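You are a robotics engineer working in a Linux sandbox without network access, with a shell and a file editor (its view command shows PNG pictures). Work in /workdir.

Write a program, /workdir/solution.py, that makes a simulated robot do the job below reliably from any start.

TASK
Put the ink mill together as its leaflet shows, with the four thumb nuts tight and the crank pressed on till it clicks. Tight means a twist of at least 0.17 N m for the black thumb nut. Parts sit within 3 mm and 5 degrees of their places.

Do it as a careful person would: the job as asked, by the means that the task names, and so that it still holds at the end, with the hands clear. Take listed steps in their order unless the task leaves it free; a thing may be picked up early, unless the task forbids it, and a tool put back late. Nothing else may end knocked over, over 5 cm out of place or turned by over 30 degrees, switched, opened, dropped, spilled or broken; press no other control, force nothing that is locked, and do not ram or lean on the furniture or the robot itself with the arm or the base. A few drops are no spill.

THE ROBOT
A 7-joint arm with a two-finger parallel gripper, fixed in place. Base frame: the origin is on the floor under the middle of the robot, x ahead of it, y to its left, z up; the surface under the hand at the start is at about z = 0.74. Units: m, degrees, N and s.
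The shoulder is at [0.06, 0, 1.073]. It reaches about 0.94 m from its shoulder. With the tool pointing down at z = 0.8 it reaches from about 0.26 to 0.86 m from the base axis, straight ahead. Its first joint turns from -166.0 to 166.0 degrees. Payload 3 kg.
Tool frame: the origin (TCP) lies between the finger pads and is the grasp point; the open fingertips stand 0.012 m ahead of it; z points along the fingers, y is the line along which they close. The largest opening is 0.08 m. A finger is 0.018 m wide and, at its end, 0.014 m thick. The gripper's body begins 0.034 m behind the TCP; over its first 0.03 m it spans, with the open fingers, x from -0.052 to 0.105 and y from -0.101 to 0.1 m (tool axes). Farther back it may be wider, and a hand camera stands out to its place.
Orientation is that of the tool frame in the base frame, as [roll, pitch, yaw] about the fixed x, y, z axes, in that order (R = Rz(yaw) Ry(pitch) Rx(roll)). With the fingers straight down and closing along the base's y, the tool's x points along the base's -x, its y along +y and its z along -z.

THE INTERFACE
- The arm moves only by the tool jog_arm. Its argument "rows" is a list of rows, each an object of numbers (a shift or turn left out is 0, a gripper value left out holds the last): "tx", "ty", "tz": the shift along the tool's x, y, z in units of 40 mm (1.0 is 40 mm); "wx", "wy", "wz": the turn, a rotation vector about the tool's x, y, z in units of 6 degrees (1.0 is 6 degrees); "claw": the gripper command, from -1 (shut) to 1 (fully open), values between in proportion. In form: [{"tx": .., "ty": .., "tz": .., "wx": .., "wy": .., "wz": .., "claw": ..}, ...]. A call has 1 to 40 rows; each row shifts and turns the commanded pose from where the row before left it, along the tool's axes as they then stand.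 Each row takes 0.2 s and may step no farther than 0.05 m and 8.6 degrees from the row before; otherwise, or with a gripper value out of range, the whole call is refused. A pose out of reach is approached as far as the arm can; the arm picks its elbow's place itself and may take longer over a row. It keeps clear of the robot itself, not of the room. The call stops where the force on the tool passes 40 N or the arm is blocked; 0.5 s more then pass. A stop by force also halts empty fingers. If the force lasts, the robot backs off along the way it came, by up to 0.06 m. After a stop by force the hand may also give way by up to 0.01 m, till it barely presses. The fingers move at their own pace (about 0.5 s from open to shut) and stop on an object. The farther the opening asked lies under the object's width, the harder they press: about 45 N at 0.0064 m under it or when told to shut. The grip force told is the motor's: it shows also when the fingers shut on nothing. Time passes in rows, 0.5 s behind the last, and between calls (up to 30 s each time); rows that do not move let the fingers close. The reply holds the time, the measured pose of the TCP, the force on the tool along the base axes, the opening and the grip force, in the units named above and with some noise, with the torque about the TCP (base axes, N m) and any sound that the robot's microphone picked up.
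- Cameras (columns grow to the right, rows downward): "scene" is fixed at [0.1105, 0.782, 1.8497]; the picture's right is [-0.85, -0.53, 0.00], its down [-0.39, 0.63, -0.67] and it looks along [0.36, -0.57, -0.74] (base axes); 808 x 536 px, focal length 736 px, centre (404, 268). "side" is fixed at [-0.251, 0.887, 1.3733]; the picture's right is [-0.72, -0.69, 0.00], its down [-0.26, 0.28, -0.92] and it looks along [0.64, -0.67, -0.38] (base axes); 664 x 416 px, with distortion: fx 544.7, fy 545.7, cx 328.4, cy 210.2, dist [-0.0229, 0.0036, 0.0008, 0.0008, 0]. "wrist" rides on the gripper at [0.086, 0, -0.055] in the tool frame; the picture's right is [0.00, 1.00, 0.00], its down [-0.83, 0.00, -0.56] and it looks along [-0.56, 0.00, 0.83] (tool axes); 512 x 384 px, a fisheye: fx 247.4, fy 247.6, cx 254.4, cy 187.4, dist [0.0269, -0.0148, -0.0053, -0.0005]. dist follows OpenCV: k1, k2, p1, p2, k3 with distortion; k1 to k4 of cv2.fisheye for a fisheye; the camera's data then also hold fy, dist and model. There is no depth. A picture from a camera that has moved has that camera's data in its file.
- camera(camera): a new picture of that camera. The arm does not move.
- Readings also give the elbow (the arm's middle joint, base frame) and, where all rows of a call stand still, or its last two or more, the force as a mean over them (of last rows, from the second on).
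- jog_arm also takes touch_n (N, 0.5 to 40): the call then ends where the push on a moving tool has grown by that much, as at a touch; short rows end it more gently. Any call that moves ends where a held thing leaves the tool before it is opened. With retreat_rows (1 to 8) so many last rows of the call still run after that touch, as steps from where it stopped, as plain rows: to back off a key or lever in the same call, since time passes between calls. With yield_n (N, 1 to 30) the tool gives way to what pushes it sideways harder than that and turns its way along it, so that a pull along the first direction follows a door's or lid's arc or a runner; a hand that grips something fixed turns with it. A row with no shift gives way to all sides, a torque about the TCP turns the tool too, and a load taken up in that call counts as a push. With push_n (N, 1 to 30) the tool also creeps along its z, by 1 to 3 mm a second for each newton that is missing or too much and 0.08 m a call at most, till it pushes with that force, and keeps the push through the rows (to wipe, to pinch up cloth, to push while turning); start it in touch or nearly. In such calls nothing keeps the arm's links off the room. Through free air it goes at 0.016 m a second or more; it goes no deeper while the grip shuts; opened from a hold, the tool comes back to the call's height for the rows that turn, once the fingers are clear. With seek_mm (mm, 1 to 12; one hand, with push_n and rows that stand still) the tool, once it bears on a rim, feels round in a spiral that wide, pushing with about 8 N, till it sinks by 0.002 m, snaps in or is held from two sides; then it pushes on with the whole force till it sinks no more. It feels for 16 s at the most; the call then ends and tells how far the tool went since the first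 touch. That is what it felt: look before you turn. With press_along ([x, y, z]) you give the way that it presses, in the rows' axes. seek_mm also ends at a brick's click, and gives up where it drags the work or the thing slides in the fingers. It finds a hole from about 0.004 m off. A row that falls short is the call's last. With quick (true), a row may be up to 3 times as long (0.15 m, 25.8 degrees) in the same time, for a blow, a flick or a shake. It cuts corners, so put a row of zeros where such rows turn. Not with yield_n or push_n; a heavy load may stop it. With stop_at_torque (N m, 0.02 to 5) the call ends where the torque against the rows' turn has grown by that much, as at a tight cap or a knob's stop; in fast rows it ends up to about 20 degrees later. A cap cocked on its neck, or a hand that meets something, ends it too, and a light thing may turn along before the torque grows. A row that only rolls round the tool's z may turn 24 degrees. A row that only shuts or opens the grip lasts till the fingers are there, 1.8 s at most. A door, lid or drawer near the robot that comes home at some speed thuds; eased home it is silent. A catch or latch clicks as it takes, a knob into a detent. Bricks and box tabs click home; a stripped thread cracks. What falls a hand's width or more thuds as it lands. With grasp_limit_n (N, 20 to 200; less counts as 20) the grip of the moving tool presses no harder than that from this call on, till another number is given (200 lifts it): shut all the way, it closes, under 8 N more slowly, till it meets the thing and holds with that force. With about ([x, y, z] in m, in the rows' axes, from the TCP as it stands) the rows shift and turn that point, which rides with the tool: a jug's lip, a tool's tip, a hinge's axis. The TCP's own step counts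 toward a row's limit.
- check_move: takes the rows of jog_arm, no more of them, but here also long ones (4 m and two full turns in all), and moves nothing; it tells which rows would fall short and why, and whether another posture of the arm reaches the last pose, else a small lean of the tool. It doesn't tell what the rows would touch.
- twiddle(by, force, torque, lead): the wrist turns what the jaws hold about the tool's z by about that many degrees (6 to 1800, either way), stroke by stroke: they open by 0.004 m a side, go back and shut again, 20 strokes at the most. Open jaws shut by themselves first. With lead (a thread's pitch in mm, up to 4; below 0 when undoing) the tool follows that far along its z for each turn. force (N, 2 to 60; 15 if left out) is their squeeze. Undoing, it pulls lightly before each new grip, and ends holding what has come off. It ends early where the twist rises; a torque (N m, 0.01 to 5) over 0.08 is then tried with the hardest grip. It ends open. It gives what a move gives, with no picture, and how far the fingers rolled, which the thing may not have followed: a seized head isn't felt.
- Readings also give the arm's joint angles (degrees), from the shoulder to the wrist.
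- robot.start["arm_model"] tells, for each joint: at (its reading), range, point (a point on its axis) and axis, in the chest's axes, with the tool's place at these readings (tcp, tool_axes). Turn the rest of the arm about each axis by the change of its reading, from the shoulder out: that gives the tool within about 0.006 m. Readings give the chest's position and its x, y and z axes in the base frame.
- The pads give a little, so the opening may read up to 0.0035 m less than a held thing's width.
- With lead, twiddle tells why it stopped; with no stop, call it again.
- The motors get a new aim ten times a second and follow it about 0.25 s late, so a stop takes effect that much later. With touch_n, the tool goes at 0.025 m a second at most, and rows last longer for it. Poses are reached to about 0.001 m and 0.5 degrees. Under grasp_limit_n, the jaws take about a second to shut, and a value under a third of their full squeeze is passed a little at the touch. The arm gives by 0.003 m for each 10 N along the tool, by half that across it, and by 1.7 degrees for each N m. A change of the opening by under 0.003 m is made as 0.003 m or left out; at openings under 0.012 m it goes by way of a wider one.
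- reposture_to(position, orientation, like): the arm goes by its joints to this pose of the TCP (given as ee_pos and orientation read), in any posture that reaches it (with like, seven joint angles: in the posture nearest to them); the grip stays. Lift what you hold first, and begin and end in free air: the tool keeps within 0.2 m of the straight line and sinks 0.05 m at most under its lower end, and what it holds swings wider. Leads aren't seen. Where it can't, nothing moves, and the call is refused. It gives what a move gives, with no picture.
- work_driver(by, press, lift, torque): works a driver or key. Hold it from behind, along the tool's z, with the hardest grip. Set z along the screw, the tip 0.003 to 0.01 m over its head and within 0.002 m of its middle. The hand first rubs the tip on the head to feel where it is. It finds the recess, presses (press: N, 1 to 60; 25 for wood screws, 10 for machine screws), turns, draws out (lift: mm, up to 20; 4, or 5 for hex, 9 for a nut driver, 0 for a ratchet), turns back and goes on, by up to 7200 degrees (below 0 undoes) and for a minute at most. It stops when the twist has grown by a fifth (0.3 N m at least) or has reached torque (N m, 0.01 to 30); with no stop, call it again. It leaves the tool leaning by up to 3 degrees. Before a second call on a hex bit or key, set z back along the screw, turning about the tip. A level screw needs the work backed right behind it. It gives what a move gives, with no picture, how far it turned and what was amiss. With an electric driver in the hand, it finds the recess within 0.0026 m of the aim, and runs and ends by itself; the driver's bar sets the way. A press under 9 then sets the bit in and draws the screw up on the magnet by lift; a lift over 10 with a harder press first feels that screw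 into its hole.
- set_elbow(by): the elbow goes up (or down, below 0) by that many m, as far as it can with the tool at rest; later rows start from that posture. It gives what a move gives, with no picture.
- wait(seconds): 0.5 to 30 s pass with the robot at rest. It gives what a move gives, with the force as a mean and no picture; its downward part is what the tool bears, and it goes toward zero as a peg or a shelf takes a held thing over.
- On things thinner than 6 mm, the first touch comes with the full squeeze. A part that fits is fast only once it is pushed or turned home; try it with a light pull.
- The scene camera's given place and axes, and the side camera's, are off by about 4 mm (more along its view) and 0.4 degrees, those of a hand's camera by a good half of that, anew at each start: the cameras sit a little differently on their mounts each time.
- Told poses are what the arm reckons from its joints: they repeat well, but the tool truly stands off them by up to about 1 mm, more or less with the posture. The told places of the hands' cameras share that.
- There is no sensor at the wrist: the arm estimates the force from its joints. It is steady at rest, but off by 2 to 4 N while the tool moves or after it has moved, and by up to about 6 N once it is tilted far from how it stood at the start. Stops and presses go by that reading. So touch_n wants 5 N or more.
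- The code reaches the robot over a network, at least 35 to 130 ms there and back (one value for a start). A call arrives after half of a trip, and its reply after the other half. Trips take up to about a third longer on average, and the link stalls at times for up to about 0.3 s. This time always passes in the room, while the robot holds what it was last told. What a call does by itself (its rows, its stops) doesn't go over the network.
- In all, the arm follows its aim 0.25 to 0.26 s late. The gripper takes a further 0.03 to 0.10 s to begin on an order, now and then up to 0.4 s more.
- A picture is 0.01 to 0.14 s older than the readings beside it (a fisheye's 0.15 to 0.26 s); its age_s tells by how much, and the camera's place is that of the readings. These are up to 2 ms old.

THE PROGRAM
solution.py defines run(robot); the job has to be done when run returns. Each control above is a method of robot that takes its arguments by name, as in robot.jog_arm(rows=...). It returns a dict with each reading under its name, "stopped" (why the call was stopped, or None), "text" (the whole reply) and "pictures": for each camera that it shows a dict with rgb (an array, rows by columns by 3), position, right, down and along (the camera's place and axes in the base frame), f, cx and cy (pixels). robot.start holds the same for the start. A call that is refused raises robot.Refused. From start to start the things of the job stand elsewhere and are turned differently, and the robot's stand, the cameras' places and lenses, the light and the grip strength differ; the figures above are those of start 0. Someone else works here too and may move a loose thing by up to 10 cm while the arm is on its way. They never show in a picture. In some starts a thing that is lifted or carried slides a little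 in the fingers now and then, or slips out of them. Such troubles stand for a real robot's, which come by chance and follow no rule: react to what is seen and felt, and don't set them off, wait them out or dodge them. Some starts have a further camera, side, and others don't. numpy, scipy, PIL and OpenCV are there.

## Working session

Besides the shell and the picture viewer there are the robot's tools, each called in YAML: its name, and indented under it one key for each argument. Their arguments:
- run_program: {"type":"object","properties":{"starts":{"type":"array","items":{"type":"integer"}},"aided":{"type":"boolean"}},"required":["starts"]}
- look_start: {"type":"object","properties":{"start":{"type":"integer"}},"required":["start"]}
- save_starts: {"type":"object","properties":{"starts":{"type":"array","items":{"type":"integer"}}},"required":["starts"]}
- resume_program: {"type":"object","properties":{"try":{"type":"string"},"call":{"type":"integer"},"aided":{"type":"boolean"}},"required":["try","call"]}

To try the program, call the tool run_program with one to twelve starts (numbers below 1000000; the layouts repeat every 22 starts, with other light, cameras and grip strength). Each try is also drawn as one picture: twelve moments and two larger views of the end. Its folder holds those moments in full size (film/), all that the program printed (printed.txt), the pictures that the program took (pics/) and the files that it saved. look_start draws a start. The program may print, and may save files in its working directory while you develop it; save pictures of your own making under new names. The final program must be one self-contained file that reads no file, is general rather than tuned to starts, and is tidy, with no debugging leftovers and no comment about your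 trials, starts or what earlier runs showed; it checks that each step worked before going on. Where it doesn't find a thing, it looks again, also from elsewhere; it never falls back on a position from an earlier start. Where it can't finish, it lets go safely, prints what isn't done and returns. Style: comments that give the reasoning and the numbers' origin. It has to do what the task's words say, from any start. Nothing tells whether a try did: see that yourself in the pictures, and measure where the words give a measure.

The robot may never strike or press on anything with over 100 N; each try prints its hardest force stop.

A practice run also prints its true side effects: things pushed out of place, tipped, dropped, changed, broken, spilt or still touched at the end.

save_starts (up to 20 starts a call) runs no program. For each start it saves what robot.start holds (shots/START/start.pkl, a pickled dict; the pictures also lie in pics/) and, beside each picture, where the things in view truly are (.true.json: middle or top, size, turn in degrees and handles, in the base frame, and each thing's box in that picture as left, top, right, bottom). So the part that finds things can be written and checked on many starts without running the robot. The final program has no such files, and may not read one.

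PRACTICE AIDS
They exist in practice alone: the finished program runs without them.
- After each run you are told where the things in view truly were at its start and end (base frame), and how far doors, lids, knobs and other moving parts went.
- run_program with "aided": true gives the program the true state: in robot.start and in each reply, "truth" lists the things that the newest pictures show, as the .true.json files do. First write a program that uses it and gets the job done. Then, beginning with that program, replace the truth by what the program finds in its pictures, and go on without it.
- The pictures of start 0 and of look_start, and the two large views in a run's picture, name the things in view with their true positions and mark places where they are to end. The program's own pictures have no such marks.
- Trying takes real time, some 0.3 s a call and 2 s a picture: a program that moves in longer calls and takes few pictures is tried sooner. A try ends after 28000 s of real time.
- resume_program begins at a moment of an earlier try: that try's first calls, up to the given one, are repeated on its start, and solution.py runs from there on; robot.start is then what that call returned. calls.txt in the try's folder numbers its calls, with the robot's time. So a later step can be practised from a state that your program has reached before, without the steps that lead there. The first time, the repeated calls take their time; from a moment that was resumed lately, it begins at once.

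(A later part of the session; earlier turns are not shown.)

View /workdir/runs/011_start2/film.png

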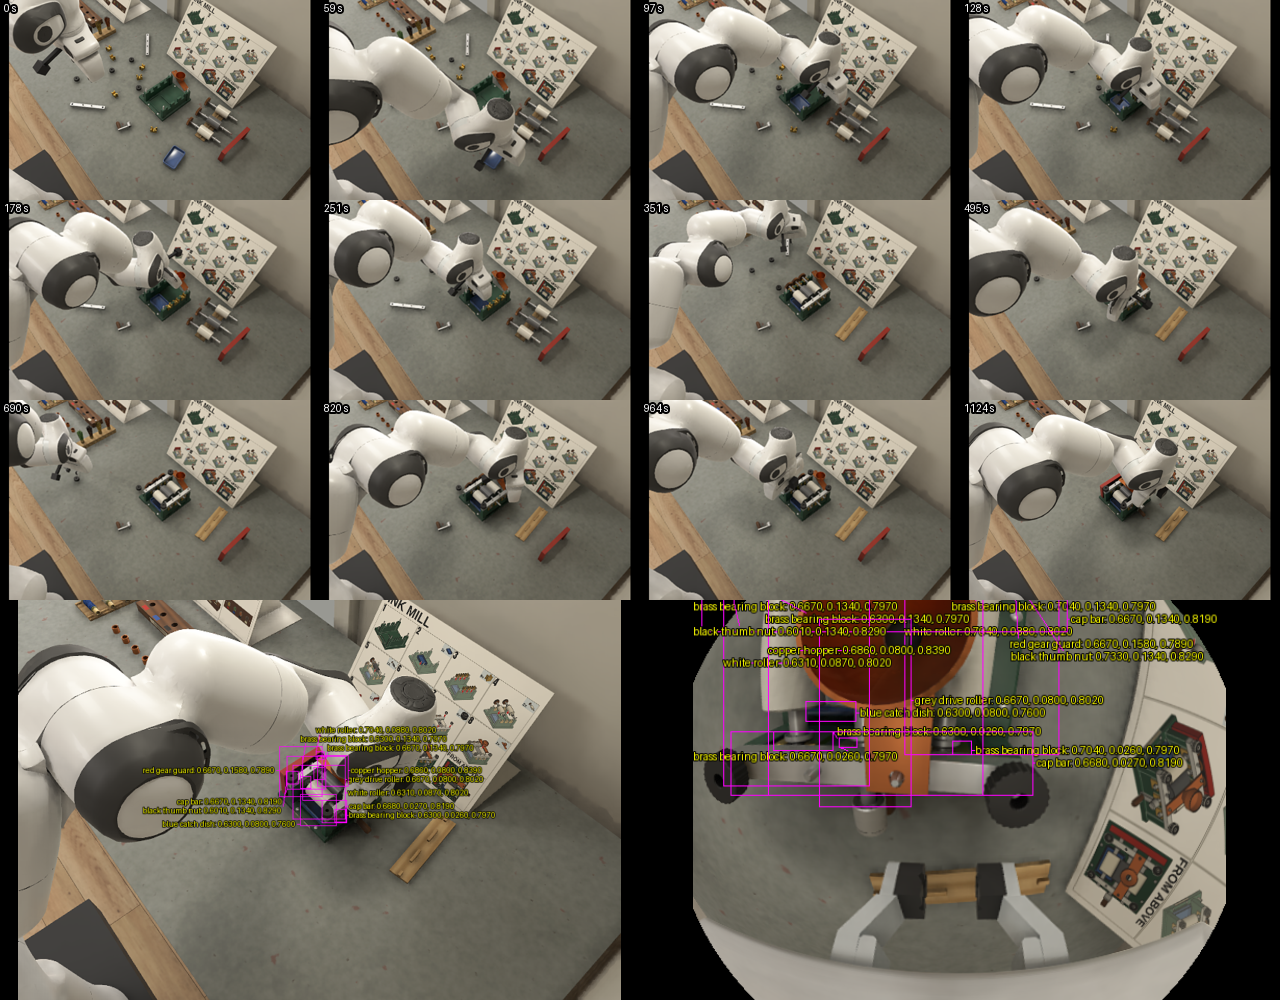

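```bash
cd /workdir/dev; wc -l *.py; cat p1_geom.py
```

```text
    44 base0.py
    12 build.py
    38 camutil.py
     3 exp.py
   125 joint.py
    25 m_frame.py
    64 metro.py
    12 mont.py
    54 off.py
   363 p1_geom.py
   158 p2_shapes.py
   351 p3_find.py
   128 p4_arm.py
   295 p5_plan.py
   338 p6_job.py
    28 sheet.py
     8 t.py
    18 t1.py
    21 t10.py
    10 t11.py
    22 t12.py
    21 t13.py
     8 t14.py
    12 t2.py
    22 t3.py
    16 t4.py
    23 t5.py
    42 t6.py
    20 t7.py
    43 t8.py
    15 t9.py
    13 x.py
    56 x_dev.py
    37 x_exp.py
  2445 total
import dataclasses
import functools
import itertools

import cv2
import numpy as np
from scipy.spatial import ConvexHull, cKDTree
from scipy.spatial.transform import Rotation

MM = 0.001
EX, EY, EZ = np.eye(3)


# ---------------------------------------------------------------- poses

def unit(v):
    v = np.asarray(v, float)
    return v / np.sqrt((v * v).sum(-1, keepdims=True) + 1e-24)


def cross(a, b):
    return np.array([a[1] * b[2] - a[2] * b[1], a[2] * b[0] - a[0] * b[2], a[0] * b[1] - a[1] * b[0]])


def pose(p=(0, 0, 0), R=None):
    T = np.eye(4)
    T[:3, 3] = p
    if R is not None:
        T[:3, :3] = R
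    return T


def shift(x=0.0, y=0.0, z=0.0):
    return pose((x, y, z))


def turn(axis, degrees):
    return pose(R=Rotation.from_rotvec(unit(axis) * degrees, degrees=True).as_matrix())


def inv(T):
    return pose(-T[:3, :3].T @ T[:3, 3], T[:3, :3].T)


def apply(T, points):
    return np.asarray(points, float) @ T[:3, :3].T + T[:3, 3]


def motion(x):
    """The pose given by six numbers: a shift (m) and a rotation vector (rad)."""
    return pose(x[:3], Rotation.from_rotvec(x[3:6]).as_matrix())


def numbers(T):
    return np.r_[T[:3, 3], Rotation.from_matrix(T[:3, :3]).as_rotvec()]


def gap(A, B):
    """How far two poses lie apart, in m and in degrees."""
    x = numbers(inv(A) @ B)
    return np.linalg.norm(x[:3]), np.degrees(np.linalg.norm(x[3:]))


def alike(A, B, metres, degrees):
    return bool(np.all(np.array(gap(A, B)) < (metres, degrees)))


def angle(a, b):
    return np.degrees(np.arccos(np.clip(unit(a) @ unit(b), -1, 1)))


def heading(v):
    return np.degrees(np.arctan2(v[1], v[0]))


def across(v):
    """Two unit vectors square to v and to each other."""
    a = unit(cross(v, EZ if abs(unit(v)[2]) < 0.9 else EX))
    return a, cross(unit(v), a)


# ---------------------------------------------------------------- shapes

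class Shape:
    """A rigid thing: convex solids, and the edges by which a camera knows it.

    It is built from measures in mm and kept in m.
    """

    def __init__(self, spacing=1.5, colour=None):
        self.spacing, self.colour = spacing * MM, colour
        self.solids, self.colours, self.rods, self._edges = [], [], [], []

    def hull(self, corners):
        corners = np.array(corners, float) * MM
        planes = ConvexHull(corners).equations
        planes = planes[np.sort(np.unique(planes.round(7), axis=0, return_index=True)[1])]
        self.solids.append((corners, planes))
        self.colours.append(self.colour)

    def line(self, a, b, crease=False):
        a, b = np.array(a, float) * MM, np.array(b, float) * MM
        n = max(1, int(np.linalg.norm(b - a) / self.spacing + 0.3))
        points = a + np.outer((np.arange(n) + 0.5) / n, b - a)
        self._edges.append((points, np.tile(unit(b - a), (n, 1)), np.full(n, crease)))

    def arc(self, centre, u, v, radius, start=0, end=360):
        n = max(2, int(np.radians(end - start) * radius * MM / min(self.spacing, MM) + 0.3))
        a = np.radians(start + (end - start) * (np.arange(n) + 0.5) / n)[:, None]
        points = (np.array(centre) + radius * (np.cos(a) * u + np.sin(a) * v)) * MM
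        self._edges.append((points, np.cos(a) * v - np.sin(a) * u, np.zeros(n, bool)))

    def box(self, x, y, z, edges=True):
        corners = np.array(list(itertools.product(x, y, z)), float)
        self.hull(corners)
        for i, j in itertools.combinations(range(8), 2):
            if edges and i ^ j in (1, 2, 4):
                self.line(corners[i], corners[j], crease=True)

    def rod(self, a, b, ra, rb=None, rims=(0, 1)):
        a, b, rb = np.array(a, float), np.array(b, float), ra if rb is None else rb
        u, v = across(b - a)
        ring = np.array([np.cos(t) * u + np.sin(t) * v for t in np.arange(16) * np.pi / 8])
        self.hull(np.r_[a + ra * ring, b + rb * ring])
        self.rods.append((a * MM, b * MM, ra * MM, rb * MM))
        for k in rims:
            self.arc((a, b)[k], u, v, (ra, rb)[k])

    def done(self):
        """Finishes the shape. Seams between flush boxes are no edges and are dropped."""
        self.corners = np.concatenate([c for c, _ in self.solids])
        self.centres = np.array([c.mean(0) for c, _ in self.solids])
        self.radii = np.array([np.linalg.norm(c - c.mean(0), axis=1).max() for c, _ in self.solids])
        self.middle = (self.corners.min(0) + self.corners.max(0)) / 2
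        self.radius = np.linalg.norm(self.corners - self.middle, axis=1).max()
        if self._edges:
            points, tangents, crease = (np.concatenate(a) for a in zip(*self._edges))
            u, v = np.roll(tangents, 1, axis=1), np.roll(tangents, 2, axis=1)
            filled = sum(self.depth(points + 0.2 * MM * (i * u + j * v)) > 0
                         for i in (-1, 1) for j in (-1, 1))
            keep = ~crease | (filled % 2 == 1)
            self.points, self.tangents = points[keep], tangents[keep]
        return self

    def skin(self, spacing):
        """Points spread over the surface, their outward normals and their colours."""
        rng = np.random.default_rng(0)
        found = []
        for (corners, _), colour in zip(self.solids, self.colours):
            hull = ConvexHull(corners)
            faces = corners[hull.simplices]
            area = np.linalg.norm(np.cross(*(faces[:, 1:] - faces[:, :1]).swapaxes(0, 1)), axis=1)
            n = int(area.sum() / 2 / spacing ** 2) + 1
            pick = np.searchsorted(np.cumsum(area), (np.arange(n) + 0.5) / n * area.sum())
            points = np.einsum("ni,nij->nj", rng.dirichlet(np.ones(3), n), faces[pick])
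            found.append((points, hull.equations[pick, :3], np.full(n, colour, object)))
        points, normals, colours = (np.concatenate(a) for a in zip(*found))
        outer = self.depth(points + 0.3 * MM * normals) < 0
        return points[outer], normals[outer], colours[outer]

    def depth(self, points):
        """How deep points lie inside; below zero, how far outside at least."""
        return np.max([-(p[:, :3] @ points.T + p[:, 3:]).max(0) for _, p in self.solids], axis=0)

    def hides(self, points, eye, grow=-0.12 * MM):
        """Which points the shape, grown by a margin, hides from the eye."""
        hidden = np.zeros(len(points), bool)
        rays, to = points - eye, self.centres - eye
        ahead = np.maximum(unit(rays) @ to.T, 0)
        near = (to * to).sum(1) - ahead ** 2 < (self.radii + 2 * abs(grow)) ** 2
        for k in np.flatnonzero(near.any(0)):
            some, planes = np.flatnonzero(near[:, k]), self.solids[k][1]
            rate = planes[:, :3] @ rays[some].T + 1e-15
            t = (grow - planes[:, :3] @ eye - planes[:, 3])[:, None] / rate
            enter, leave = np.where(rate < 0, t, 0).max(0), np.where(rate < 0, 1, t).min(0)
            hidden[some] |= np.maximum(enter, 0) < np.minimum(leave, 1)
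        return hidden

    def outline(self, eye):
        """Points and tangents of all edges, with the flanks of the rods as the eye sees them."""
        points, tangents = [self.points], [self.tangents]
        for a, b, ra, rb in self.rods:
            length, axis = np.linalg.norm(b - a), unit(b - a)
            along = (eye - a) @ axis
            away = eye - a - along * axis
            cos = np.clip((ra + (rb - ra) * along / length) / np.linalg.norm(away), -1, 1)
            n = max(1, int(length / self.spacing + 0.3))
            for side in (-1, 1):
                out = cos * unit(away) + side * np.sqrt(1 - cos ** 2) * cross(axis, unit(away))
                first, last = a + ra * out, b + rb * out
                points.append(first + np.outer((np.arange(n) + 0.5) / n, last - first))
                tangents.append(np.tile(unit(last - first), (n, 1)))
        return np.concatenate(points), np.concatenate(tangents)


# ---------------------------------------------------------------- pictures

class View:
    """A picture with its camera. `mount` corrects the camera's told place."""

    def __init__(self, picture, mount=np.eye(4)):
        self.rgb = np.ascontiguousarray(picture["rgb"])
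        axes = np.array([picture["right"], picture["down"], picture["along"]], float).T
        self.told = pose(picture["position"], Rotation.from_matrix(axes).as_matrix())
        self.T = self.told @ mount
        self.focal = np.array([picture["f"], picture.get("fy", picture["f"])])
        self.centre = np.array([picture["cx"], picture["cy"]])
        self.fisheye = picture.get("model") == "fisheye"
        self.dist = np.array(picture.get("dist", np.zeros(5)), float)
        self.size = np.array(self.rgb.shape[1::-1])
        self.cover = []  # posed shapes that stand in this view's way
        self.smooth = cv2.GaussianBlur(self.rgb.astype(np.float32), (0, 0), 0.6)

    @property
    def eye(self):
        return self.T[:3, 3]

    def _stretch(self, t):
        k = self.dist
        return 1 + t ** 2 * (k[0] + t ** 2 * (k[1] + t ** 2 * (k[2] + t ** 2 * k[3])))

    def pixels(self, q):
        """Pixels of points that are given in the camera's axes."""
        if self.fisheye:
            r = np.maximum(np.hypot(q[..., 0], q[..., 1]), 1e-12)
            t = np.minimum(np.arctan2(r, q[..., 2]), 1.4)
            xy = q[..., :2] * (t * self._stretch(t) / r)[..., None]
        else:
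            xy = q[..., :2] / np.maximum(q[..., 2:], 1e-6)
            r2 = np.minimum(np.sum(xy ** 2, axis=-1, keepdims=True), 2)
            xy = xy * (1 + r2 * (self.dist[0] + r2 * self.dist[1]))
        return xy * self.focal + self.centre

    def project(self, points):
        return self.pixels(apply(inv(self.T), points))

    def rays(self, pixels):
        xy = (np.asarray(pixels, float) - self.centre) / self.focal
        bent = np.maximum(np.linalg.norm(xy, axis=-1, keepdims=True), 1e-9)
        t = bent
        for _ in range(8):
            t = bent / (self._stretch(t) if self.fisheye
                        else 1 + t ** 2 * (self.dist[0] + t ** 2 * self.dist[1]))
        t = t if self.fisheye else np.arctan(t)
        return np.concatenate([xy / bent * np.sin(t), np.cos(t)], axis=-1) @ self.T[:3, :3].T

    def on_level(self, pixels, z):
        rays = self.rays(pixels)
        return self.eye + rays * (z - self.eye[2]) / np.minimum(rays[..., 2:], -1e-3)

    def inside(self, pixels, margin=3):
        ok = np.all((pixels > margin) & (pixels < self.size - 1 - margin), axis=-1)
        if self.fisheye:  # its picture fades to black outside a circle
            ok &= np.linalg.norm(pixels - self.centre, axis=-1) < 1.03 * self.focal[0] - margin
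        return ok

    def sample(self, pixels, image=None):
        """Colours (or another image's values) between the pixels."""
        image = self.smooth if image is None else image
        flat = np.asarray(pixels, np.float32).reshape(-1, 2)
        padded = np.zeros((len(flat) // 1024 + 1, 1024, 2), np.float32)
        padded.reshape(-1, 2)[:len(flat)] = flat
        out = cv2.remap(image, padded, None, cv2.INTER_CUBIC, borderMode=cv2.BORDER_REPLICATE)
        return out.reshape((-1,) + image.shape[2:])[:len(flat)].reshape(
            np.shape(pixels)[:-1] + image.shape[2:])


def covered(view, points, cover, grow=0.0):
    """Which points lie behind one of the posed shapes in `cover`."""
    hidden = np.zeros(len(points), bool)
    if cover and len(points):
        to = np.array([apply(T, shape.middle) for shape, T in cover]) - view.eye
        off = (to * to).sum(1) - np.maximum(unit(points - view.eye) @ to.T, 0).max(0) ** 2
        for (shape, T), miss in zip(cover, off):
            if miss < (shape.radius + 2 * abs(grow)) ** 2:
                back = inv(T)
                hidden |= shape.hides(apply(back, points), apply(back, view.eye), grow)
    return hidden


class Edges:
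    """The visible edges of a posed shape, matched to the edges in a picture.

    Each edge point looks along its normal for a steep change of colour, up to
    `reach` pixels away. With a long reach the points first agree on one shift
    of the whole outline, so that each doesn't run to an edge of its own.
    """

    def __init__(self, view, shape, T, reach, cover=()):
        eye = apply(inv(T), view.eye)
        points, tangents = shape.outline(eye)
        world = apply(T, points)
        at = view.project(world)
        keep = np.flatnonzero(view.inside(at, 4))
        keep = keep[~shape.hides(points[keep], eye)]
        keep = keep[~covered(view, world[keep], cover, 0.7 * MM)]
        way = view.project(apply(T, points[keep] + 1e-4 * tangents[keep])) - at[keep]
        self.view, self.index, self.points = view, keep, points[keep]
        at, along = at[keep], unit(way)
        self.normals = along[:, ::-1] * [1, -1]

        steps = np.arange(-reach - 1, reach + 1.01, 0.5)
        line = at[:, None] + steps[:, None] * self.normals[:, None]
        profile = np.mean([view.sample(line + s * along[:, None]) for s in (-1.5, 0, 1.5)], axis=0)
        slope = np.linalg.norm(profile[:, 2:] - profile[:, :-2], axis=2)
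        steps = steps[2:-2]
        left, mid, right = slope[:, :-2], slope[:, 1:-1], slope[:, 2:]
        expected, width = np.zeros((len(at), 1)), 0.6 * reach
        if reach > 4 and len(at):
            shifts = np.mgrid[-reach:reach + 1, -reach:reach + 1].reshape(2, -1)
            shifts = shifts[:, np.hypot(*shifts) <= reach]
            some = slice(None, None, len(at) // 400 + 1)
            votes = cv2.GaussianBlur(mid[some] / (mid[some] + 20), (7, 1), 0.15 * reach)
            column = np.rint(2 * (self.normals[some] @ shifts + reach - 0.5)).astype(int)
            votes = np.take_along_axis(votes, column.clip(0, len(steps) - 1), axis=1).sum(0)
            agreed = shifts[:, np.argmax(votes * (1 - 0.08 * (np.hypot(*shifts) / reach) ** 2))]
            expected, width = (self.normals @ agreed)[:, None], 0.35 * reach
        merit = np.where((mid > left) & (mid >= right), np.sqrt(mid), 0)
        merit = merit * np.exp(-0.5 * ((steps - expected) / width) ** 2)
        best = (np.arange(len(at)), merit.argmax(1))
        bend = np.minimum(left[best] - 2 * mid[best] + right[best], -1e-6)
        self.offset = steps[best[1]] + np.clip(0.25 * (left[best] - right[best]) / bend, -0.3, 0.3)
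        self.found = at + self.offset[:, None] * self.normals
        self.strength = np.where(merit[best] > 0, mid[best], 0)

        # Grain gives slopes of about 4. An edge seen end-on tells little, and
        # two edges that lie nearer together than the blur pull at each other.
        self.weight = self.strength ** 2 / (self.strength ** 2 + 8.0 ** 2)
        scale = 1e-4 * view.focal[0] / np.linalg.norm(world[keep] - view.eye, axis=1)
        self.share = np.minimum(np.linalg.norm(way, axis=1) / scale, 1)
        if len(at):
            i, j = cKDTree(at).query_pairs(4.0, output_type="ndarray").T
            apart = np.abs(np.sum((at[i] - at[j]) * self.normals[i], axis=1))
            crowded = (apart > 0.6) & (apart < 3) & (np.abs(np.sum(along[i] * along[j], 1)) > 0.8)
            self.share[np.unique(np.r_[i[crowded], j[crowded]])] *= 0.15
        self.weight *= self.share

    def misses(self, T, camera=None, points=None):
        """Pixels by which the edges of the shape at T miss those found."""
        camera = self.view.T if camera is None else camera
        at = self.view.pixels(apply(inv(camera) @ T, self.points if points is None else points))
        return np.sum((at - self.found) * self.normals, axis=1)

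    def support(self, T):
        """The share of the edges that the picture bears out."""
        hit = (np.abs(self.misses(T)) < 1.0) & (self.strength > 6)
        return np.sum(self.share * hit) / max(np.sum(self.share), 1e-9)


def solve(misses, weight, x, spread, scale, rounds=4):
    """Robust least squares. `spread` is how far each unknown is expected from zero.

    Neighbouring edge points share their errors, so each counts as good to one pixel only.
    """
    x, spread = np.array(x, float), np.asarray(spread, float)
    r = misses(x)
    J = np.array([(misses(x + 1e-6 * e) - r) / 1e-6 for e in np.eye(len(x))]).T
    for _ in range(rounds):
        w = weight / (1 + (r / scale) ** 2) ** 2
        step = -np.linalg.solve(J.T @ (w[:, None] * J) + np.diag(spread ** -2),
                                J.T @ (w * r) + x / spread ** 2)
        x, r = x + step, r + J @ step
    return x
```

```bash
cd /workdir/dev; cat p2_shapes.py
```

```text
# ---------------------------------------------------------------- the mill
# Measures are in mm, taken from close pictures of the parts. The mill's axes:
# x from the dish to the back, y toward the gears, z up; the origin lies on the
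# table amid the four studs. Each part is drawn turned as it sits in the mill.

WALL_Y, STUD_X, PITCH = 54, 66, 37  # the walls' middles, the studs, slot to slot
BASE_TOP, SLOT_FLOOR, WALL_TOP, STUD_TOP = 12, 46, 68, 89
AXLE_Z, BAR_HEIGHT, GUARD_Y = 61.7, 12, 78
BAR_TOP = WALL_TOP + BAR_HEIGHT
SIDES = (-1, 1)


def span(side, a, b):
    return sorted((side * a, side * b))


def frame_shape():
    s = Shape(2.0, "green")
    base, floor, top = BASE_TOP - 2, SLOT_FLOOR - 1, WALL_TOP - 1  # rounded edges look lower
    s.box((-81.5, 81.5), (-65.6, 91.3), (0, base))
    for k in SIDES:
        wall = span(k, WALL_Y - 3.9, WALL_Y + 3.9)
        s.box((-57.4, 57.4), wall, (base, floor))
        for j in SIDES:
            s.box(span(j, 9.4, PITCH - 9.4), wall, (floor, top))
            s.box(span(j, PITCH + 9.4, 57.4), wall, (floor, top))
            s.box(span(j, 57.4, 74.6), span(k, WALL_Y - 6.7, WALL_Y + 6.7), (base, top))
    s.colour = None
    for k in SIDES:
        s.rod((k * STUD_X, GUARD_Y, base), (k * STUD_X, GUARD_Y, 30.5), 2, rims=(1,))
        for j in SIDES:
            s.rod((j * STUD_X, k * WALL_Y, top), (j * STUD_X, k * WALL_Y, STUD_TOP - 1), 2.9)
            s.arc((j * 75, k * 30, 11.2), EX, EY, 3.8)  # the heads of the screws in the base
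    return s.done()


def dish_shape():
    s = Shape(1.5, "blue")
    for x, y, r, z in ((26.8, 39.8, 8, 15.5), (24.7, 37.7, 6, 15.5), (26, 39, 7, 0.8)):
        for j in SIDES:
            s.line((j * x, r - y, z), (j * x, y - r, z))
            s.line((r - x, j * y, z), (x - r, j * y, z))
            for k in SIDES:
                s.arc((j * (x - r), k * (y - r), z), j * EX, k * EY, r, 0, 90)
    s.hull([(j * (x - a), k * (y - b), z) for j in SIDES for k in SIDES
            for x, y, z in ((26.8, 39.8, 15.5), (25.9, 38.8, 0)) for a, b in ((0, 8), (2.4, 2.4), (8, 0))])
    return s.done()


def block_shape():
    s = Shape(1.0, "brass")
    s.box((-6.5, 6.5), (-7.4, 7.4), (0, 10.7), edges=False)
    for j in SIDES:
        s.box(span(j, 6.5, 8.7), (-7.4, 7.4), (1.4, 22))  # the lower edges are chamfered
        s.line((-6.5, j * 7.4, 0), (6.5, j * 7.4, 0))
        s.arc((0, j * 7.4, 16.3), EX, EZ, 5.3, 180, 360)
        for k in SIDES:
            s.box(span(j, 8.7, 12.9), span(k, 4.4, 7.4), (0.9, 22))
    return s.done()


def roller_shape(drive):
    s = Shape(1.5, "dull" if drive else "white")
    s.rod((0, -27.5, 0), (0, 27.5, 0), 18.2)
    s.colour = "brown"
    s.rod((0, 72.2, 0), (0, 80.2, 0), 18.4)
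    s.colour = None
    s.rod((0, -68, 0), (0, 72.2, 0), 4.9, rims=(0,))
    for k in SIDES:
        s.rod((0, k * 42.1, 0), (0, k * 44.6, 0), 8)
    if drive:
        s.rod((0, -83, 0), (0, -68, 0), 3.8, rims=(0,))
    return s.done()


def bar_shape():
    s = Shape(1.5, "shiny")
    s.box((-75, 75), (-7, 7), (0, BAR_HEIGHT + 0.2))
    s.colour = None
    for k in SIDES:
        s.arc((k * STUD_X, 0, BAR_HEIGHT + 0.2), EX, EY, 3.45)
        s.rod((k * PITCH / 2, 0, BAR_HEIGHT), (k * PITCH / 2, 0, 22), 2.3, rims=(0,))
    return s.done()


def nut_shape():
    s = Shape(1.0, "black")
    s.rod((0, 0, 6), (0, 0, 16), 11.7)
    s.arc((0, 0, 16), EX, EY, 3.3)
    s.colour = "brass"
    s.rod((0, 0, 0), (0, 0, 6), 6, rims=(0,))
    return s.done()


def hopper_shape():
    s = Shape(1.5, "copper")
    s.box((-13, 13), (-61, 61), (0, 2.8))
    s.rod((0, 0, 2.8), (0, 0, 20), 9.5, 21, rims=())
    s.rod((0, 0, 20), (0, 0, 36), 21, rims=())
    s.arc((0, 0, 36), EX, EY, 20.2)
    for k in SIDES:
        s.arc((0, k * WALL_Y, 2.8), EX, EY, 2.9)
    return s.done()


def guard_shape():
    s = Shape(2.0, "red")
    s.box((-59.5, 59.5), (-7.9, 7.9), (71.5, 75))
    s.box((-59.5, 59.5), (5.2, 7.9), (24.3, 71.5))
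    for k in SIDES:
        s.box(span(k, 59.5, 72.9), (-7.9, 7.9), (0, 75))
    return s.done()


def crank_shape():
    """The origin is the mouth of the bore."""
    s = Shape(1.0, "brown")
    s.rod((0, -5.5, -40), (0, -35, -40), 6.3, 7.8, rims=())
    s.rod((0, -35, -40), (0, -40, -40), 7.8, 5.5, rims=(1,))
    s.colour = "steel"
    s.rod((0, 0, 0), (0, -19, 0), 9)
    s.arc((0, 0, 0), EX, EZ, 4.6)
    s.box((-6.6, 6.6), (-5.5, 0), (-46.7, -7.5))
    return s.done()


def leaflet_shape():
    """An A3 card that leans back by 30 degrees; the origin is the middle of its foot."""
    s = Shape(8.0, "white")
    face = [(0, -210, 1), (0, 210, 1), (150, 210, 264), (150, -210, 264)]
    s.hull(face + [(170, -210, 1), (170, 210, 1)])
    for i in range(4):
        s.line(face[i], face[i - 1])
    return s.done()


@functools.lru_cache(maxsize=None)
def hand_shape(opening, whole=True):
    """The hand in the tool's axes, or only as much of it as its own camera sees.

    The measures are the task's, filled in from the fixed cameras' pictures.
    """
    s, pad = Shape(), opening / MM / 2
    for k in SIDES:
        s.box((-9, 9), span(k, pad, pad + 14.5), (-7, 12), edges=False)
        s.hull([(j * x, k * (pad + y), z) for j in SIDES for x, y, z in (
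            (9, 5, -7), (9, 14.5, -7), (10.5, 26, -23), (10.5, 26, -36), (10.5, 8, -36))])
    s.hull([(j * x, k * y, z) for j in SIDES for k in SIDES
            for x, y, z in ((19, 103, -35), (22, 103, -100), (32 if whole else 22, 15, -100))])
    if whole:
        s.box((-53, -20), (-18, 18), (-82, -42), edges=False)
        s.hull([(x, k * 17, z) for k in SIDES  # the camera on its bracket
                for x, z in ((20, -85), (20, -98), (90, -82), (110, -63), (95, -43), (74, -58))])
        s.box((-46, 46), (-100, 100), (-145, -100), edges=False)
        s.rod((0, 0, -145), (0, 0, -300), 58, rims=())
    return s.done()
```

```bash
cd /workdir/dev; cat p3_find.py
```

```text
# ---------------------------------------------------------------- finding things

TABLE_Z = 0.74  # told by the task
SHOULDER = np.array([0.06, 0.0, 1.073])

# Hue (degrees), saturation and brightness of each colour, as ranges, after the
# picture has been divided by the colour of the table around it.
COLOURS = {
    "green": ((100, 180), (0.16, 1), (0, 9)),
    "blue": ((205, 240), (0.22, 1), (0.2, 9)),
    "brass": ((31, 62), (0.25, 1), (0.2, 9)),
    "brown": ((10, 32), (0.25, 0.78), (0.15, 1.0)),
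    "copper": ((10, 36), (0.48, 1), (0.3, 9)),
    "red": ((-15, 12), (0.35, 1), (0.2, 9)),
    "black": ((-60, 300), (0, 0.25), (0, 0.63)),
    "white": ((-60, 300), (0, 0.18), (1.16, 9)),
    "shiny": ((-60, 300), (0, 0.18), (1.12, 9)),  # steel that faces up
    "steel": ((-60, 300), (0, 0.2), (0, 9)),
    "dull": ((-60, 300), (0, 0.2), (0, 1.3)),
    "table": ((-60, 300), (0, 0.12), (0.62, 1.2)),
}


def colour_maps(view):
    """For each colour a map of the picture: 1 where it shows, else 0."""
    if not hasattr(view, "maps"):
        grid = np.mgrid[0:view.size[0]:4, 0:view.size[1]:4].T
        reach = np.linalg.norm(view.on_level(grid, TABLE_Z)[..., :2] - (0.45, 0), axis=-1)
        small = view.smooth[::4, ::4] + 1
        plain = view.inside(grid) & (small.min(2) > 0.55 * small.max(2)) & (small.max(2) > 30)
        near = plain & (reach < 0.5) if np.sum(plain & (reach < 0.5)) > 500 else plain
        tint = np.log(small[..., ::2] / small[..., 1:2])
        # The table is the commonest plain colour: climb to the peak of the tints.
        peak = np.median(tint[near], axis=0)
        for width in (0.1, 0.06, 0.04):
            alike = np.exp(-0.5 * np.sum((tint - peak) ** 2, axis=2) / width ** 2) * plain
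            peak = np.average(tint[near], axis=0, weights=alike[near] + 1e-9)
        green = small[..., 1]
        light = np.full_like(green, np.median(green[near & (alike >= np.median(alike[near]))]))
        for width, blur in ((0.35, 16), (0.15, 7)):  # follow the shadows, pass over the things
            w = (alike * np.exp(-0.5 * (np.log(green / light) / width) ** 2)).astype(np.float32)
            light = ((cv2.GaussianBlur(w * green, (0, 0), blur) + 0.01 * light)
                     / (cv2.GaussianBlur(w, (0, 0), blur) + 0.01))
        table = cv2.resize(light, tuple(view.size))[..., None] * np.exp([peak[0], 0, peak[1]])
        hsv = cv2.cvtColor(((view.smooth + 1) / table).astype(np.float32), cv2.COLOR_RGB2HSV)
        hsv[..., 0] = (hsv[..., 0] + 60) % 360 - 60
        seen = view.inside(np.mgrid[0:view.size[0], 0:view.size[1]].T)
        view.maps = {name: (cv2.inRange(hsv, *np.array(box, float).T) > 0) & seen
                     for name, box in COLOURS.items()}
        behind = covered(view, view.eye + view.rays(grid).reshape(-1, 3), view.cover, MM)
        view.maps["open"] = seen & (cv2.resize(np.float32(behind).reshape(grid.shape[:2]),
                                               tuple(view.size)) == 0)
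    return view.maps


def edge_maps(view):
    """For each of eight directions, how steep an edge runs across it near each pixel, 0 to 1."""
    if not hasattr(view, "slopes"):
        gx, gy = (cv2.Sobel(view.smooth, -1, *d, scale=0.125) for d in ((1, 0), (0, 1)))
        view.slopes = []
        for a in np.arange(8) * np.pi / 8:
            along, over = (np.sqrt(((gx * c + gy * s) ** 2).sum(2))
                           for c, s in ((np.cos(a), np.sin(a)), (-np.sin(a), np.cos(a))))
            slope = np.maximum(over - along, 0).astype(np.float32)
            view.slopes.append(cv2.blur(cv2.dilate(slope / (slope + 8), np.ones((3, 3))), (3, 3)))
        view.slopes = np.array(view.slopes)
    return view.slopes


def shows(view, colour, pixels):
    """Whether these pixels have that colour."""
    u, v = np.clip(np.rint(pixels).astype(int), 0, view.size - 1).T
    return colour_maps(view)[colour][v, u]


def blobs(view, colour, cover):
    """Patches of a colour: the area (m^2), points on the table behind it, whether it is cut short.

    The patches are taken a second time without their thin parts, which may
    join a thing to a shadow or to its neighbour.
    """
    maps, found = colour_maps(view), []
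    v, u = np.nonzero(maps[colour] & maps["open"])
    floor = view.on_level(np.c_[u, v], TABLE_Z)
    keep = np.flatnonzero((np.linalg.norm(floor[:, :2] - SHOULDER[:2], axis=1) < 1.05)  # in reach
                          & (unit(floor - view.eye)[:, 2] < -0.55))  # not seen at too flat an angle
    keep = keep[~covered(view, floor[keep], cover, 2 * MM)]
    v, u, floor = v[keep], u[keep], floor[keep]
    area = (np.linalg.norm(floor - view.eye, axis=1) / view.focal[0]) ** 2
    mask = np.zeros(view.rgb.shape[:2], np.uint8)
    mask[v, u] = 1
    border = cv2.dilate(np.uint8(~maps["open"] | (maps[colour] & (mask == 0))),
                        np.ones((5, 5), np.uint8))[v, u] > 0
    for thin in (3, 11):
        disc = cv2.getStructuringElement(cv2.MORPH_ELLIPSE, (thin, thin))
        core = cv2.dilate(cv2.morphologyEx(mask, cv2.MORPH_OPEN, disc), np.ones((3, 3), np.uint8))
        label = cv2.connectedComponents(core)[1][v, u]
        for k in np.flatnonzero(np.bincount(label, minlength=1) > 15):
            size, blob = area[label == k].sum(), floor[label == k]
            if k and not any(np.linalg.norm(blob.mean(0) - b.mean(0)) < 0.004 for _, b, _ in found):
                found.append((size, blob[::len(blob) // 120 + 1],
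                              thin > 3 or border[label == k].any()))
    return found


class Kind:
    """One kind of part: its shape, the colours that give it away and the ways it can lie.

    `rests` are turns of the shape, the usual ones first, and `usual` is their
    number; `period` is the turn about the vertical that leaves it looking the
    same. A hold is a place for the TCP, the line of closing and the width there.
    """

    def __init__(self, name, shape, seeds, period, rests=(pose(),), usual=1, holds=(), grain=2.0):
        self.name, self.shape, self.period, self.usual = name, shape, period, usual
        self.holds = [(np.array(at) * MM, axis, width * MM) for at, axis, width in holds]
        self.skin, self.normals, self.colours = shape.skin(grain * MM)
        self.seeds = {c: (self.skin[self.colours == c].mean(0),  # its middle, its mean outline
                          np.sum(self.colours == c) * (grain * MM) ** 2 / 4) for c in seeds}
        self.middle, self.radius = shape.middle, shape.radius
        self.rests = [shift(z=R[2, 3] - apply(pose(R=R[:3, :3]), shape.corners)[:, 2].min())
                      @ pose(R=R[:3, :3]) for R in rests]
        painted = np.flatnonzero(self.colours != None)  # noqa: E711
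        self.painted = painted[::len(painted) // 500 + 1]
        self.core = (self.skin - 1.5 * MM * self.normals)[self.painted]
        self.points = np.r_[shape.skin(4 * MM)[0], shape.corners]  # what the hand may not touch

    def likeness(self, view, T, cover=None):
        """The share of the part's visible skin that has the right colour.

        With `cover` given, also tells what share of the skin is in sight at all.
        """
        eye, pick = apply(inv(T), view.eye), self.painted
        facing = np.sum(unit(eye - self.skin[pick]) * self.normals[pick], axis=1)
        pick, facing = pick[facing > 0.2], facing[facing > 0.2]
        if cover is not None:
            own = self.shape.hides(self.skin[pick], eye)
            pick, facing = pick[~own], facing[~own]
        world = apply(T, self.skin[pick])
        pixels = view.project(world)
        weight = facing * view.inside(pixels) * (
            shows(view, "open", pixels) if cover is None
            else ~covered(view, world, [*cover, *view.cover]))
        right, colours = np.zeros(len(pick)), self.colours[pick]
        colours[(colours == "shiny") & (self.normals[pick] @ T[2, :3] < 0.8)] = "steel"
        for colour in set(colours):
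            right[colours == colour] = shows(view, colour, pixels[colours == colour])
        share = weight @ right / max(weight.sum(), 1e-9)
        return share if cover is None else (share, weight.sum() / max(facing.sum(), 1e-9))


SURE, DOUBTFUL = 0.55, 0.2
ON_TABLE = (0.02, 0.02, 1e-6, 1e-6, 1e-6, 0.5)  # spreads of a thing that lies on the table


def fit(shape, views, T, spread=ON_TABLE, reaches=(5, 3, 2), cover=(), axes=None):
    """Moves a shape till its edges meet those in the views.

    `spread` tells how far it may well lie from T, along and about `axes`: by
    default the base's axes, through the shape's middle. Gives the pose and
    the share of its edges that were seen.
    """
    if axes is None:
        axes = pose(apply(T, shape.corners.mean(0)))
    rest, x = inv(axes) @ T, np.zeros(6)
    for reach in reaches:
        edges = [Edges(v, shape, axes @ motion(x) @ rest, reach, [*cover, *v.cover]) for v in views]

        def misses(y):
            return np.concatenate([e.misses(axes @ motion(y) @ rest) for e in edges])

        x = solve(misses, np.concatenate([e.weight for e in edges]), x, spread, 0.45 * reach)
    T = axes @ motion(x) @ rest
    return T, np.average([e.support(T) for e in edges], weights=[len(e.points) + 1e-9 for e in edges])


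def guesses(kind, view, blob, colour, rest):
    """Poses of a part, resting that way, that would explain a blob; the best first."""
    anchor = apply(rest, kind.seeds[colour][0])
    middle = blob.mean(0) + anchor[2] / (view.eye[2] - TABLE_Z) * (view.eye - blob.mean(0))

    def posed(x):
        return (shift(*middle[:2], TABLE_Z) @ turn(EZ, x[2])
                @ shift(x[0] - anchor[0], x[1] - anchor[1]) @ rest)

    @functools.lru_cache(maxsize=None)
    def outline(yaw):
        eye = apply(inv(posed((0, 0, yaw))), view.eye)
        points, tangents = (a[::len(a) // 150 + 1] for a in kind.shape.outline(eye))
        return np.array([points, points + MM * tangents])

    def merit(x):
        T = posed(x)
        at, beyond = view.project(apply(T, outline(round(x[2], -1))))
        way = np.rint(np.arctan2(*(beyond - at).T[::-1]) * 8 / np.pi).astype(int) % 8
        u, v = np.clip(np.rint(at).astype(int), 0, view.size - 1).T
        return (edge_maps(view)[way, v, u].mean() * kind.likeness(view, T)
                * covered(view, blob, [(kind.shape, T)], 1.5 * MM).mean())

    step = min(15, np.degrees(0.008 / kind.radius))
    period = kind.period if rest is kind.rests[0] else 360
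    yaws = np.linspace(0, period, max(1, int(period / step)), endpoint=False)
    merits = np.array([merit((0, 0, a)) for a in yaws])
    peaks = np.flatnonzero((merits >= np.roll(merits, 1)) & (merits >= np.roll(merits, -1))
                           & (merits > max(0.05, 0.7 * merits.max())))
    found = []
    for k in sorted(peaks, key=lambda k: -merits[k])[:3]:
        x, best = np.array([0, 0, yaws[k]]), merits[k]
        for size in (6, 2):
            for move in np.diag([size * MM, size * MM, step * size / 12 * (period > 0)]):
                for sign in SIDES:
                    while move.any() and (better := merit(x + sign * move)) > best + 1e-3:
                        x, best = x + sign * move, better
        found.append((best, posed(x)))
    return [T for best, T in sorted(found, key=lambda f: -f[0]) if best > 0.1]


def on_bare_table(kind, view, T, cover):
    """The share of a narrow band round the part that shows the table."""
    eye, own = apply(inv(T), view.eye), kind.skin[::len(kind.skin) // 150 + 1]
    u, v = across(kind.middle - eye)
    band = np.concatenate([own + 6 * MM * way for way in (u, v, -u, -v)])
    band = apply(T, band[~kind.shape.hides(eye + 2 * (band - eye), eye, 2 * MM)])
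    pixels = view.project(band)
    pixels = pixels[view.inside(pixels)]
    pixels = pixels[~covered(view, view.on_level(pixels, TABLE_Z), [*cover, *view.cover], 2 * MM)]
    return (np.sum(shows(view, "dull", pixels)) + 1) / (len(pixels) + 1)


def overlap(kind, T, shape, place, share=0.05):
    """Whether a part at T would lie inside another thing."""
    T = inv(place) @ T
    return (np.linalg.norm(apply(T, kind.middle) - shape.middle) < kind.radius + shape.radius
            and np.mean(shape.depth(apply(T, kind.core)) > 0) > share)


def examine(kind, views, T, cover, reaches=(5, 3, 2)):
    """Fits a part that lies on the table to the views that show it best.

    Gives its pose and a mark from 0 to 1: the share of its edges that are
    seen, times the share of its skin that has the right colour, times the
    share of bare table round it.
    """
    middle = apply(T, kind.middle)
    near = [v for v in views if v.inside(v.project(middle), 8)]
    near = sorted(near, key=lambda v: np.linalg.norm(v.eye - middle) / v.focal[0])[:4]
    sight = [kind.likeness(v, T, cover)[1] / np.linalg.norm(v.eye - middle) for v in near]
    best = [near[k] for k in np.argsort(sight)[::-1][:2] if sight[k] > 0.65 * max(sight) > 0]
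    if not best:
        return T, 0.0
    T, support = fit(kind.shape, best, T, ON_TABLE, reaches, cover)
    if any(overlap(kind, T, shape, place) for shape, place in cover):
        return T, 0.0
    shares, seen = np.array([kind.likeness(v, T, cover) for v in best]).T
    shares *= [min(1, 1.25 * on_bare_table(kind, v, T, cover)) for v in best]
    return T, support * np.average(shares, weights=seen + 1e-9) * min(1, 1.7 * seen.max())


def detect(kinds, views, cover, odd_rests=False):
    """Parts of these kinds in the views, outside `cover`: (mark, kind, pose), the best first."""
    patches = []
    for colour in {c for kind in kinds for c in kind.seeds}:
        for view in views:
            for area, blob, cut in blobs(view, colour, cover):
                pixel = np.linalg.norm(blob.mean(0) - view.eye) / view.focal[0]
                patches.append(((cut, pixel), view, colour, area, blob))
    found = []
    for _, view, colour, area, blob in sorted(patches, key=lambda p: p[0]):
        sure = [(kind.shape, T) for mark, kind, T in found if mark > SURE]
        if covered(view, blob, sure, 3 * MM).mean() > 0.85:
            continue
        for kind in kinds:
            if colour in kind.seeds and 0.2 < area / kind.seeds[colour][1] < 2.5:
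                for rest in kind.rests[:None if odd_rests else kind.usual]:
                    for T in guesses(kind, view, blob, colour, rest):
                        others = [other for other in sure if not overlap(kind, T, *other)]
                        T, mark = examine(kind, views, T, [*cover, *others])
                        found.append((mark, kind, T))
    kept = []
    for mark, kind, T in sorted(found, key=lambda f: -f[0]):
        if mark > DOUBTFUL and not any(overlap(kind, T, k.shape, place) for _, k, place in kept):
            kept.append((mark, kind, T))
    return kept


def calibrate(pictures, frame, cover):
    """The hand camera's true seat and the frame's pose, from pictures round the frame."""
    spread = [3 * MM] * 3 + [0.007] * 3 + [0.02, 0.02, 0.3 * MM, 1e-3, 1e-3, 0.1]
    x, views = np.zeros(12), [View(p) for p in pictures]
    for reach in (16, 10, 6, 4, 3, 2, 2):
        for v in views:
            v.T = v.told @ motion(x[:6])
        edges = [Edges(v, FRAME.shape, frame @ motion(x[6:]), reach, cover(v)) for v in views]

        def misses(y):
            return np.concatenate([e.misses(frame @ motion(y[6:]), e.view.told @ motion(y[:6]))
                                   for e in edges])

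        x = solve(misses, np.concatenate([e.weight for e in edges]), x, spread, 0.45 * reach)
    frame = frame @ motion(x[6:])
    return motion(x[:6]), frame, np.mean([e.support(frame) for e in edges])


def find_leaflet(view, frame):
    """The leaflet stands by the frame and faces the robot; its rim is brighter than all round it."""
    rim, way = LEAFLET.shape.points[::4], LEAFLET.shape.tangents[::4]
    inward = 0.012 * unit(np.cross(way, np.cross(rim.mean(0) - rim, way)))
    light = np.log(cv2.GaussianBlur(view.smooth.mean(2), (0, 0), 1.5) + 5)
    places = np.mgrid[-0.4:0.41:0.02, -0.4:0.41:0.02, 0:1].reshape(3, -1).T + frame[:3, 3]
    found = []
    for yaw in heading(frame[:3, 3] - SHOULDER) + np.arange(-60, 61, 5):
        a, b = (view.project(apply(turn(EZ, yaw), rim + k * inward) + places[:, None]) for k in SIDES)
        step = np.tanh(5 * (view.sample(b, light) - view.sample(a, light)))
        merit = np.mean(step * view.inside(a) * view.inside(b), axis=1)
        found.append((merit.max(), pose(places[merit.argmax()]) @ turn(EZ, yaw)))
    merit, T = max(found, key=lambda f: f[0])
    return fit(LEAFLET.shape, [view], T, reaches=(8, 5, 3, 2))[0] if merit > 0.45 else None


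def round_holds(z, width):
    return [((0, 0, z), turn(EZ, a)[:3, 0], width) for a in range(0, 180, 30)]


# The heights of the holds keep the fingertips (12 mm beyond the TCP) above
# what lies round the part in the mill: ribs, collars, the cap bars.
ON_SIDE, ON_END, UPSIDE_DOWN, ON_RACK = turn(EX, 90), turn(EY, 90), turn(EX, 180), shift(z=5.3 * MM)
LEAFLET = Kind("leaflet", leaflet_shape(), [], 360, grain=10)
FRAME = Kind("frame", frame_shape(), ["green"], 360, grain=4)
DISH = Kind("dish", dish_shape(), ["blue"], 180, (pose(), UPSIDE_DOWN), holds=[
    ((0, 0, 20.5), EX, 54), *[((0, k * 38.7, 18), EY, 2.5) for k in SIDES],
    *[((k * 25.7, 0, 18), EX, 2.5) for k in SIDES]])
BLOCK = Kind("bearing block", block_shape(), ["brass"], 180, (pose(), ON_SIDE, ON_END, UPSIDE_DOWN),
             holds=[((0, 0, 15), EY, 14.8), ((0, 0, 14), EX, 25.8)], grain=1.5)
ROLLER = Kind("white roller", roller_shape(False), ["white"], 360, (ON_RACK, pose()),
              holds=[((0, 4, 4), EX, 36.4), ((0, 0, 21.5), EY, 55)])
DRIVE = Kind("drive roller", roller_shape(True), ["brown"], 360, (ON_RACK, pose()),
             holds=[((0, 0, 21.5), EY, 55), ((0, 4, 4), EX, 36.4)])
BAR = Kind("cap bar", bar_shape(), ["shiny"], 180, (pose(), ON_SIDE), holds=[
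    ((0, 0, 15.5), EY, 14), *[((k * 42, 0, 14), EY, 14) for k in SIDES],
    ((0, 0, 25.5), EX, 41.6), ((0, 0, 6), EZ, 12)])
NUT = Kind("thumb nut", nut_shape(), ["black"], 0, (pose(), ON_SIDE), holds=round_holds(14.5, 23.4))
HOPPER = Kind("hopper", hopper_shape(), ["copper"], 180, (pose(), turn(EY, 112), UPSIDE_DOWN),
              holds=round_holds(33, 42) + [((0, k * 45, 12), EX, 26) for k in SIDES])
GUARD = Kind("guard", guard_shape(), ["red"], 360, (pose(), ON_SIDE, inv(ON_SIDE)), grain=3, holds=[
    ((0, 0, 75), EY, 15.8), *[((k * 62, 0, 70), EY, 15.8) for k in SIDES],
    *[((k * 66.2, 0, 12), EX, 13.4) for k in SIDES]])
CRANK = Kind("crank", crank_shape(), ["brown"], 360, (ON_END, inv(ON_END), inv(ON_SIDE)), usual=2,
             holds=[((0, -16, 0), EZ, 18), ((0, -25, -40), EZ, 14.6), ((0, -3, -24), EY, 5.5)])
WANTED = {DISH: 1, BLOCK: 6, ROLLER: 2, DRIVE: 1, BAR: 2, NUT: 4, HOPPER: 1, GUARD: 1, CRANK: 1}
```

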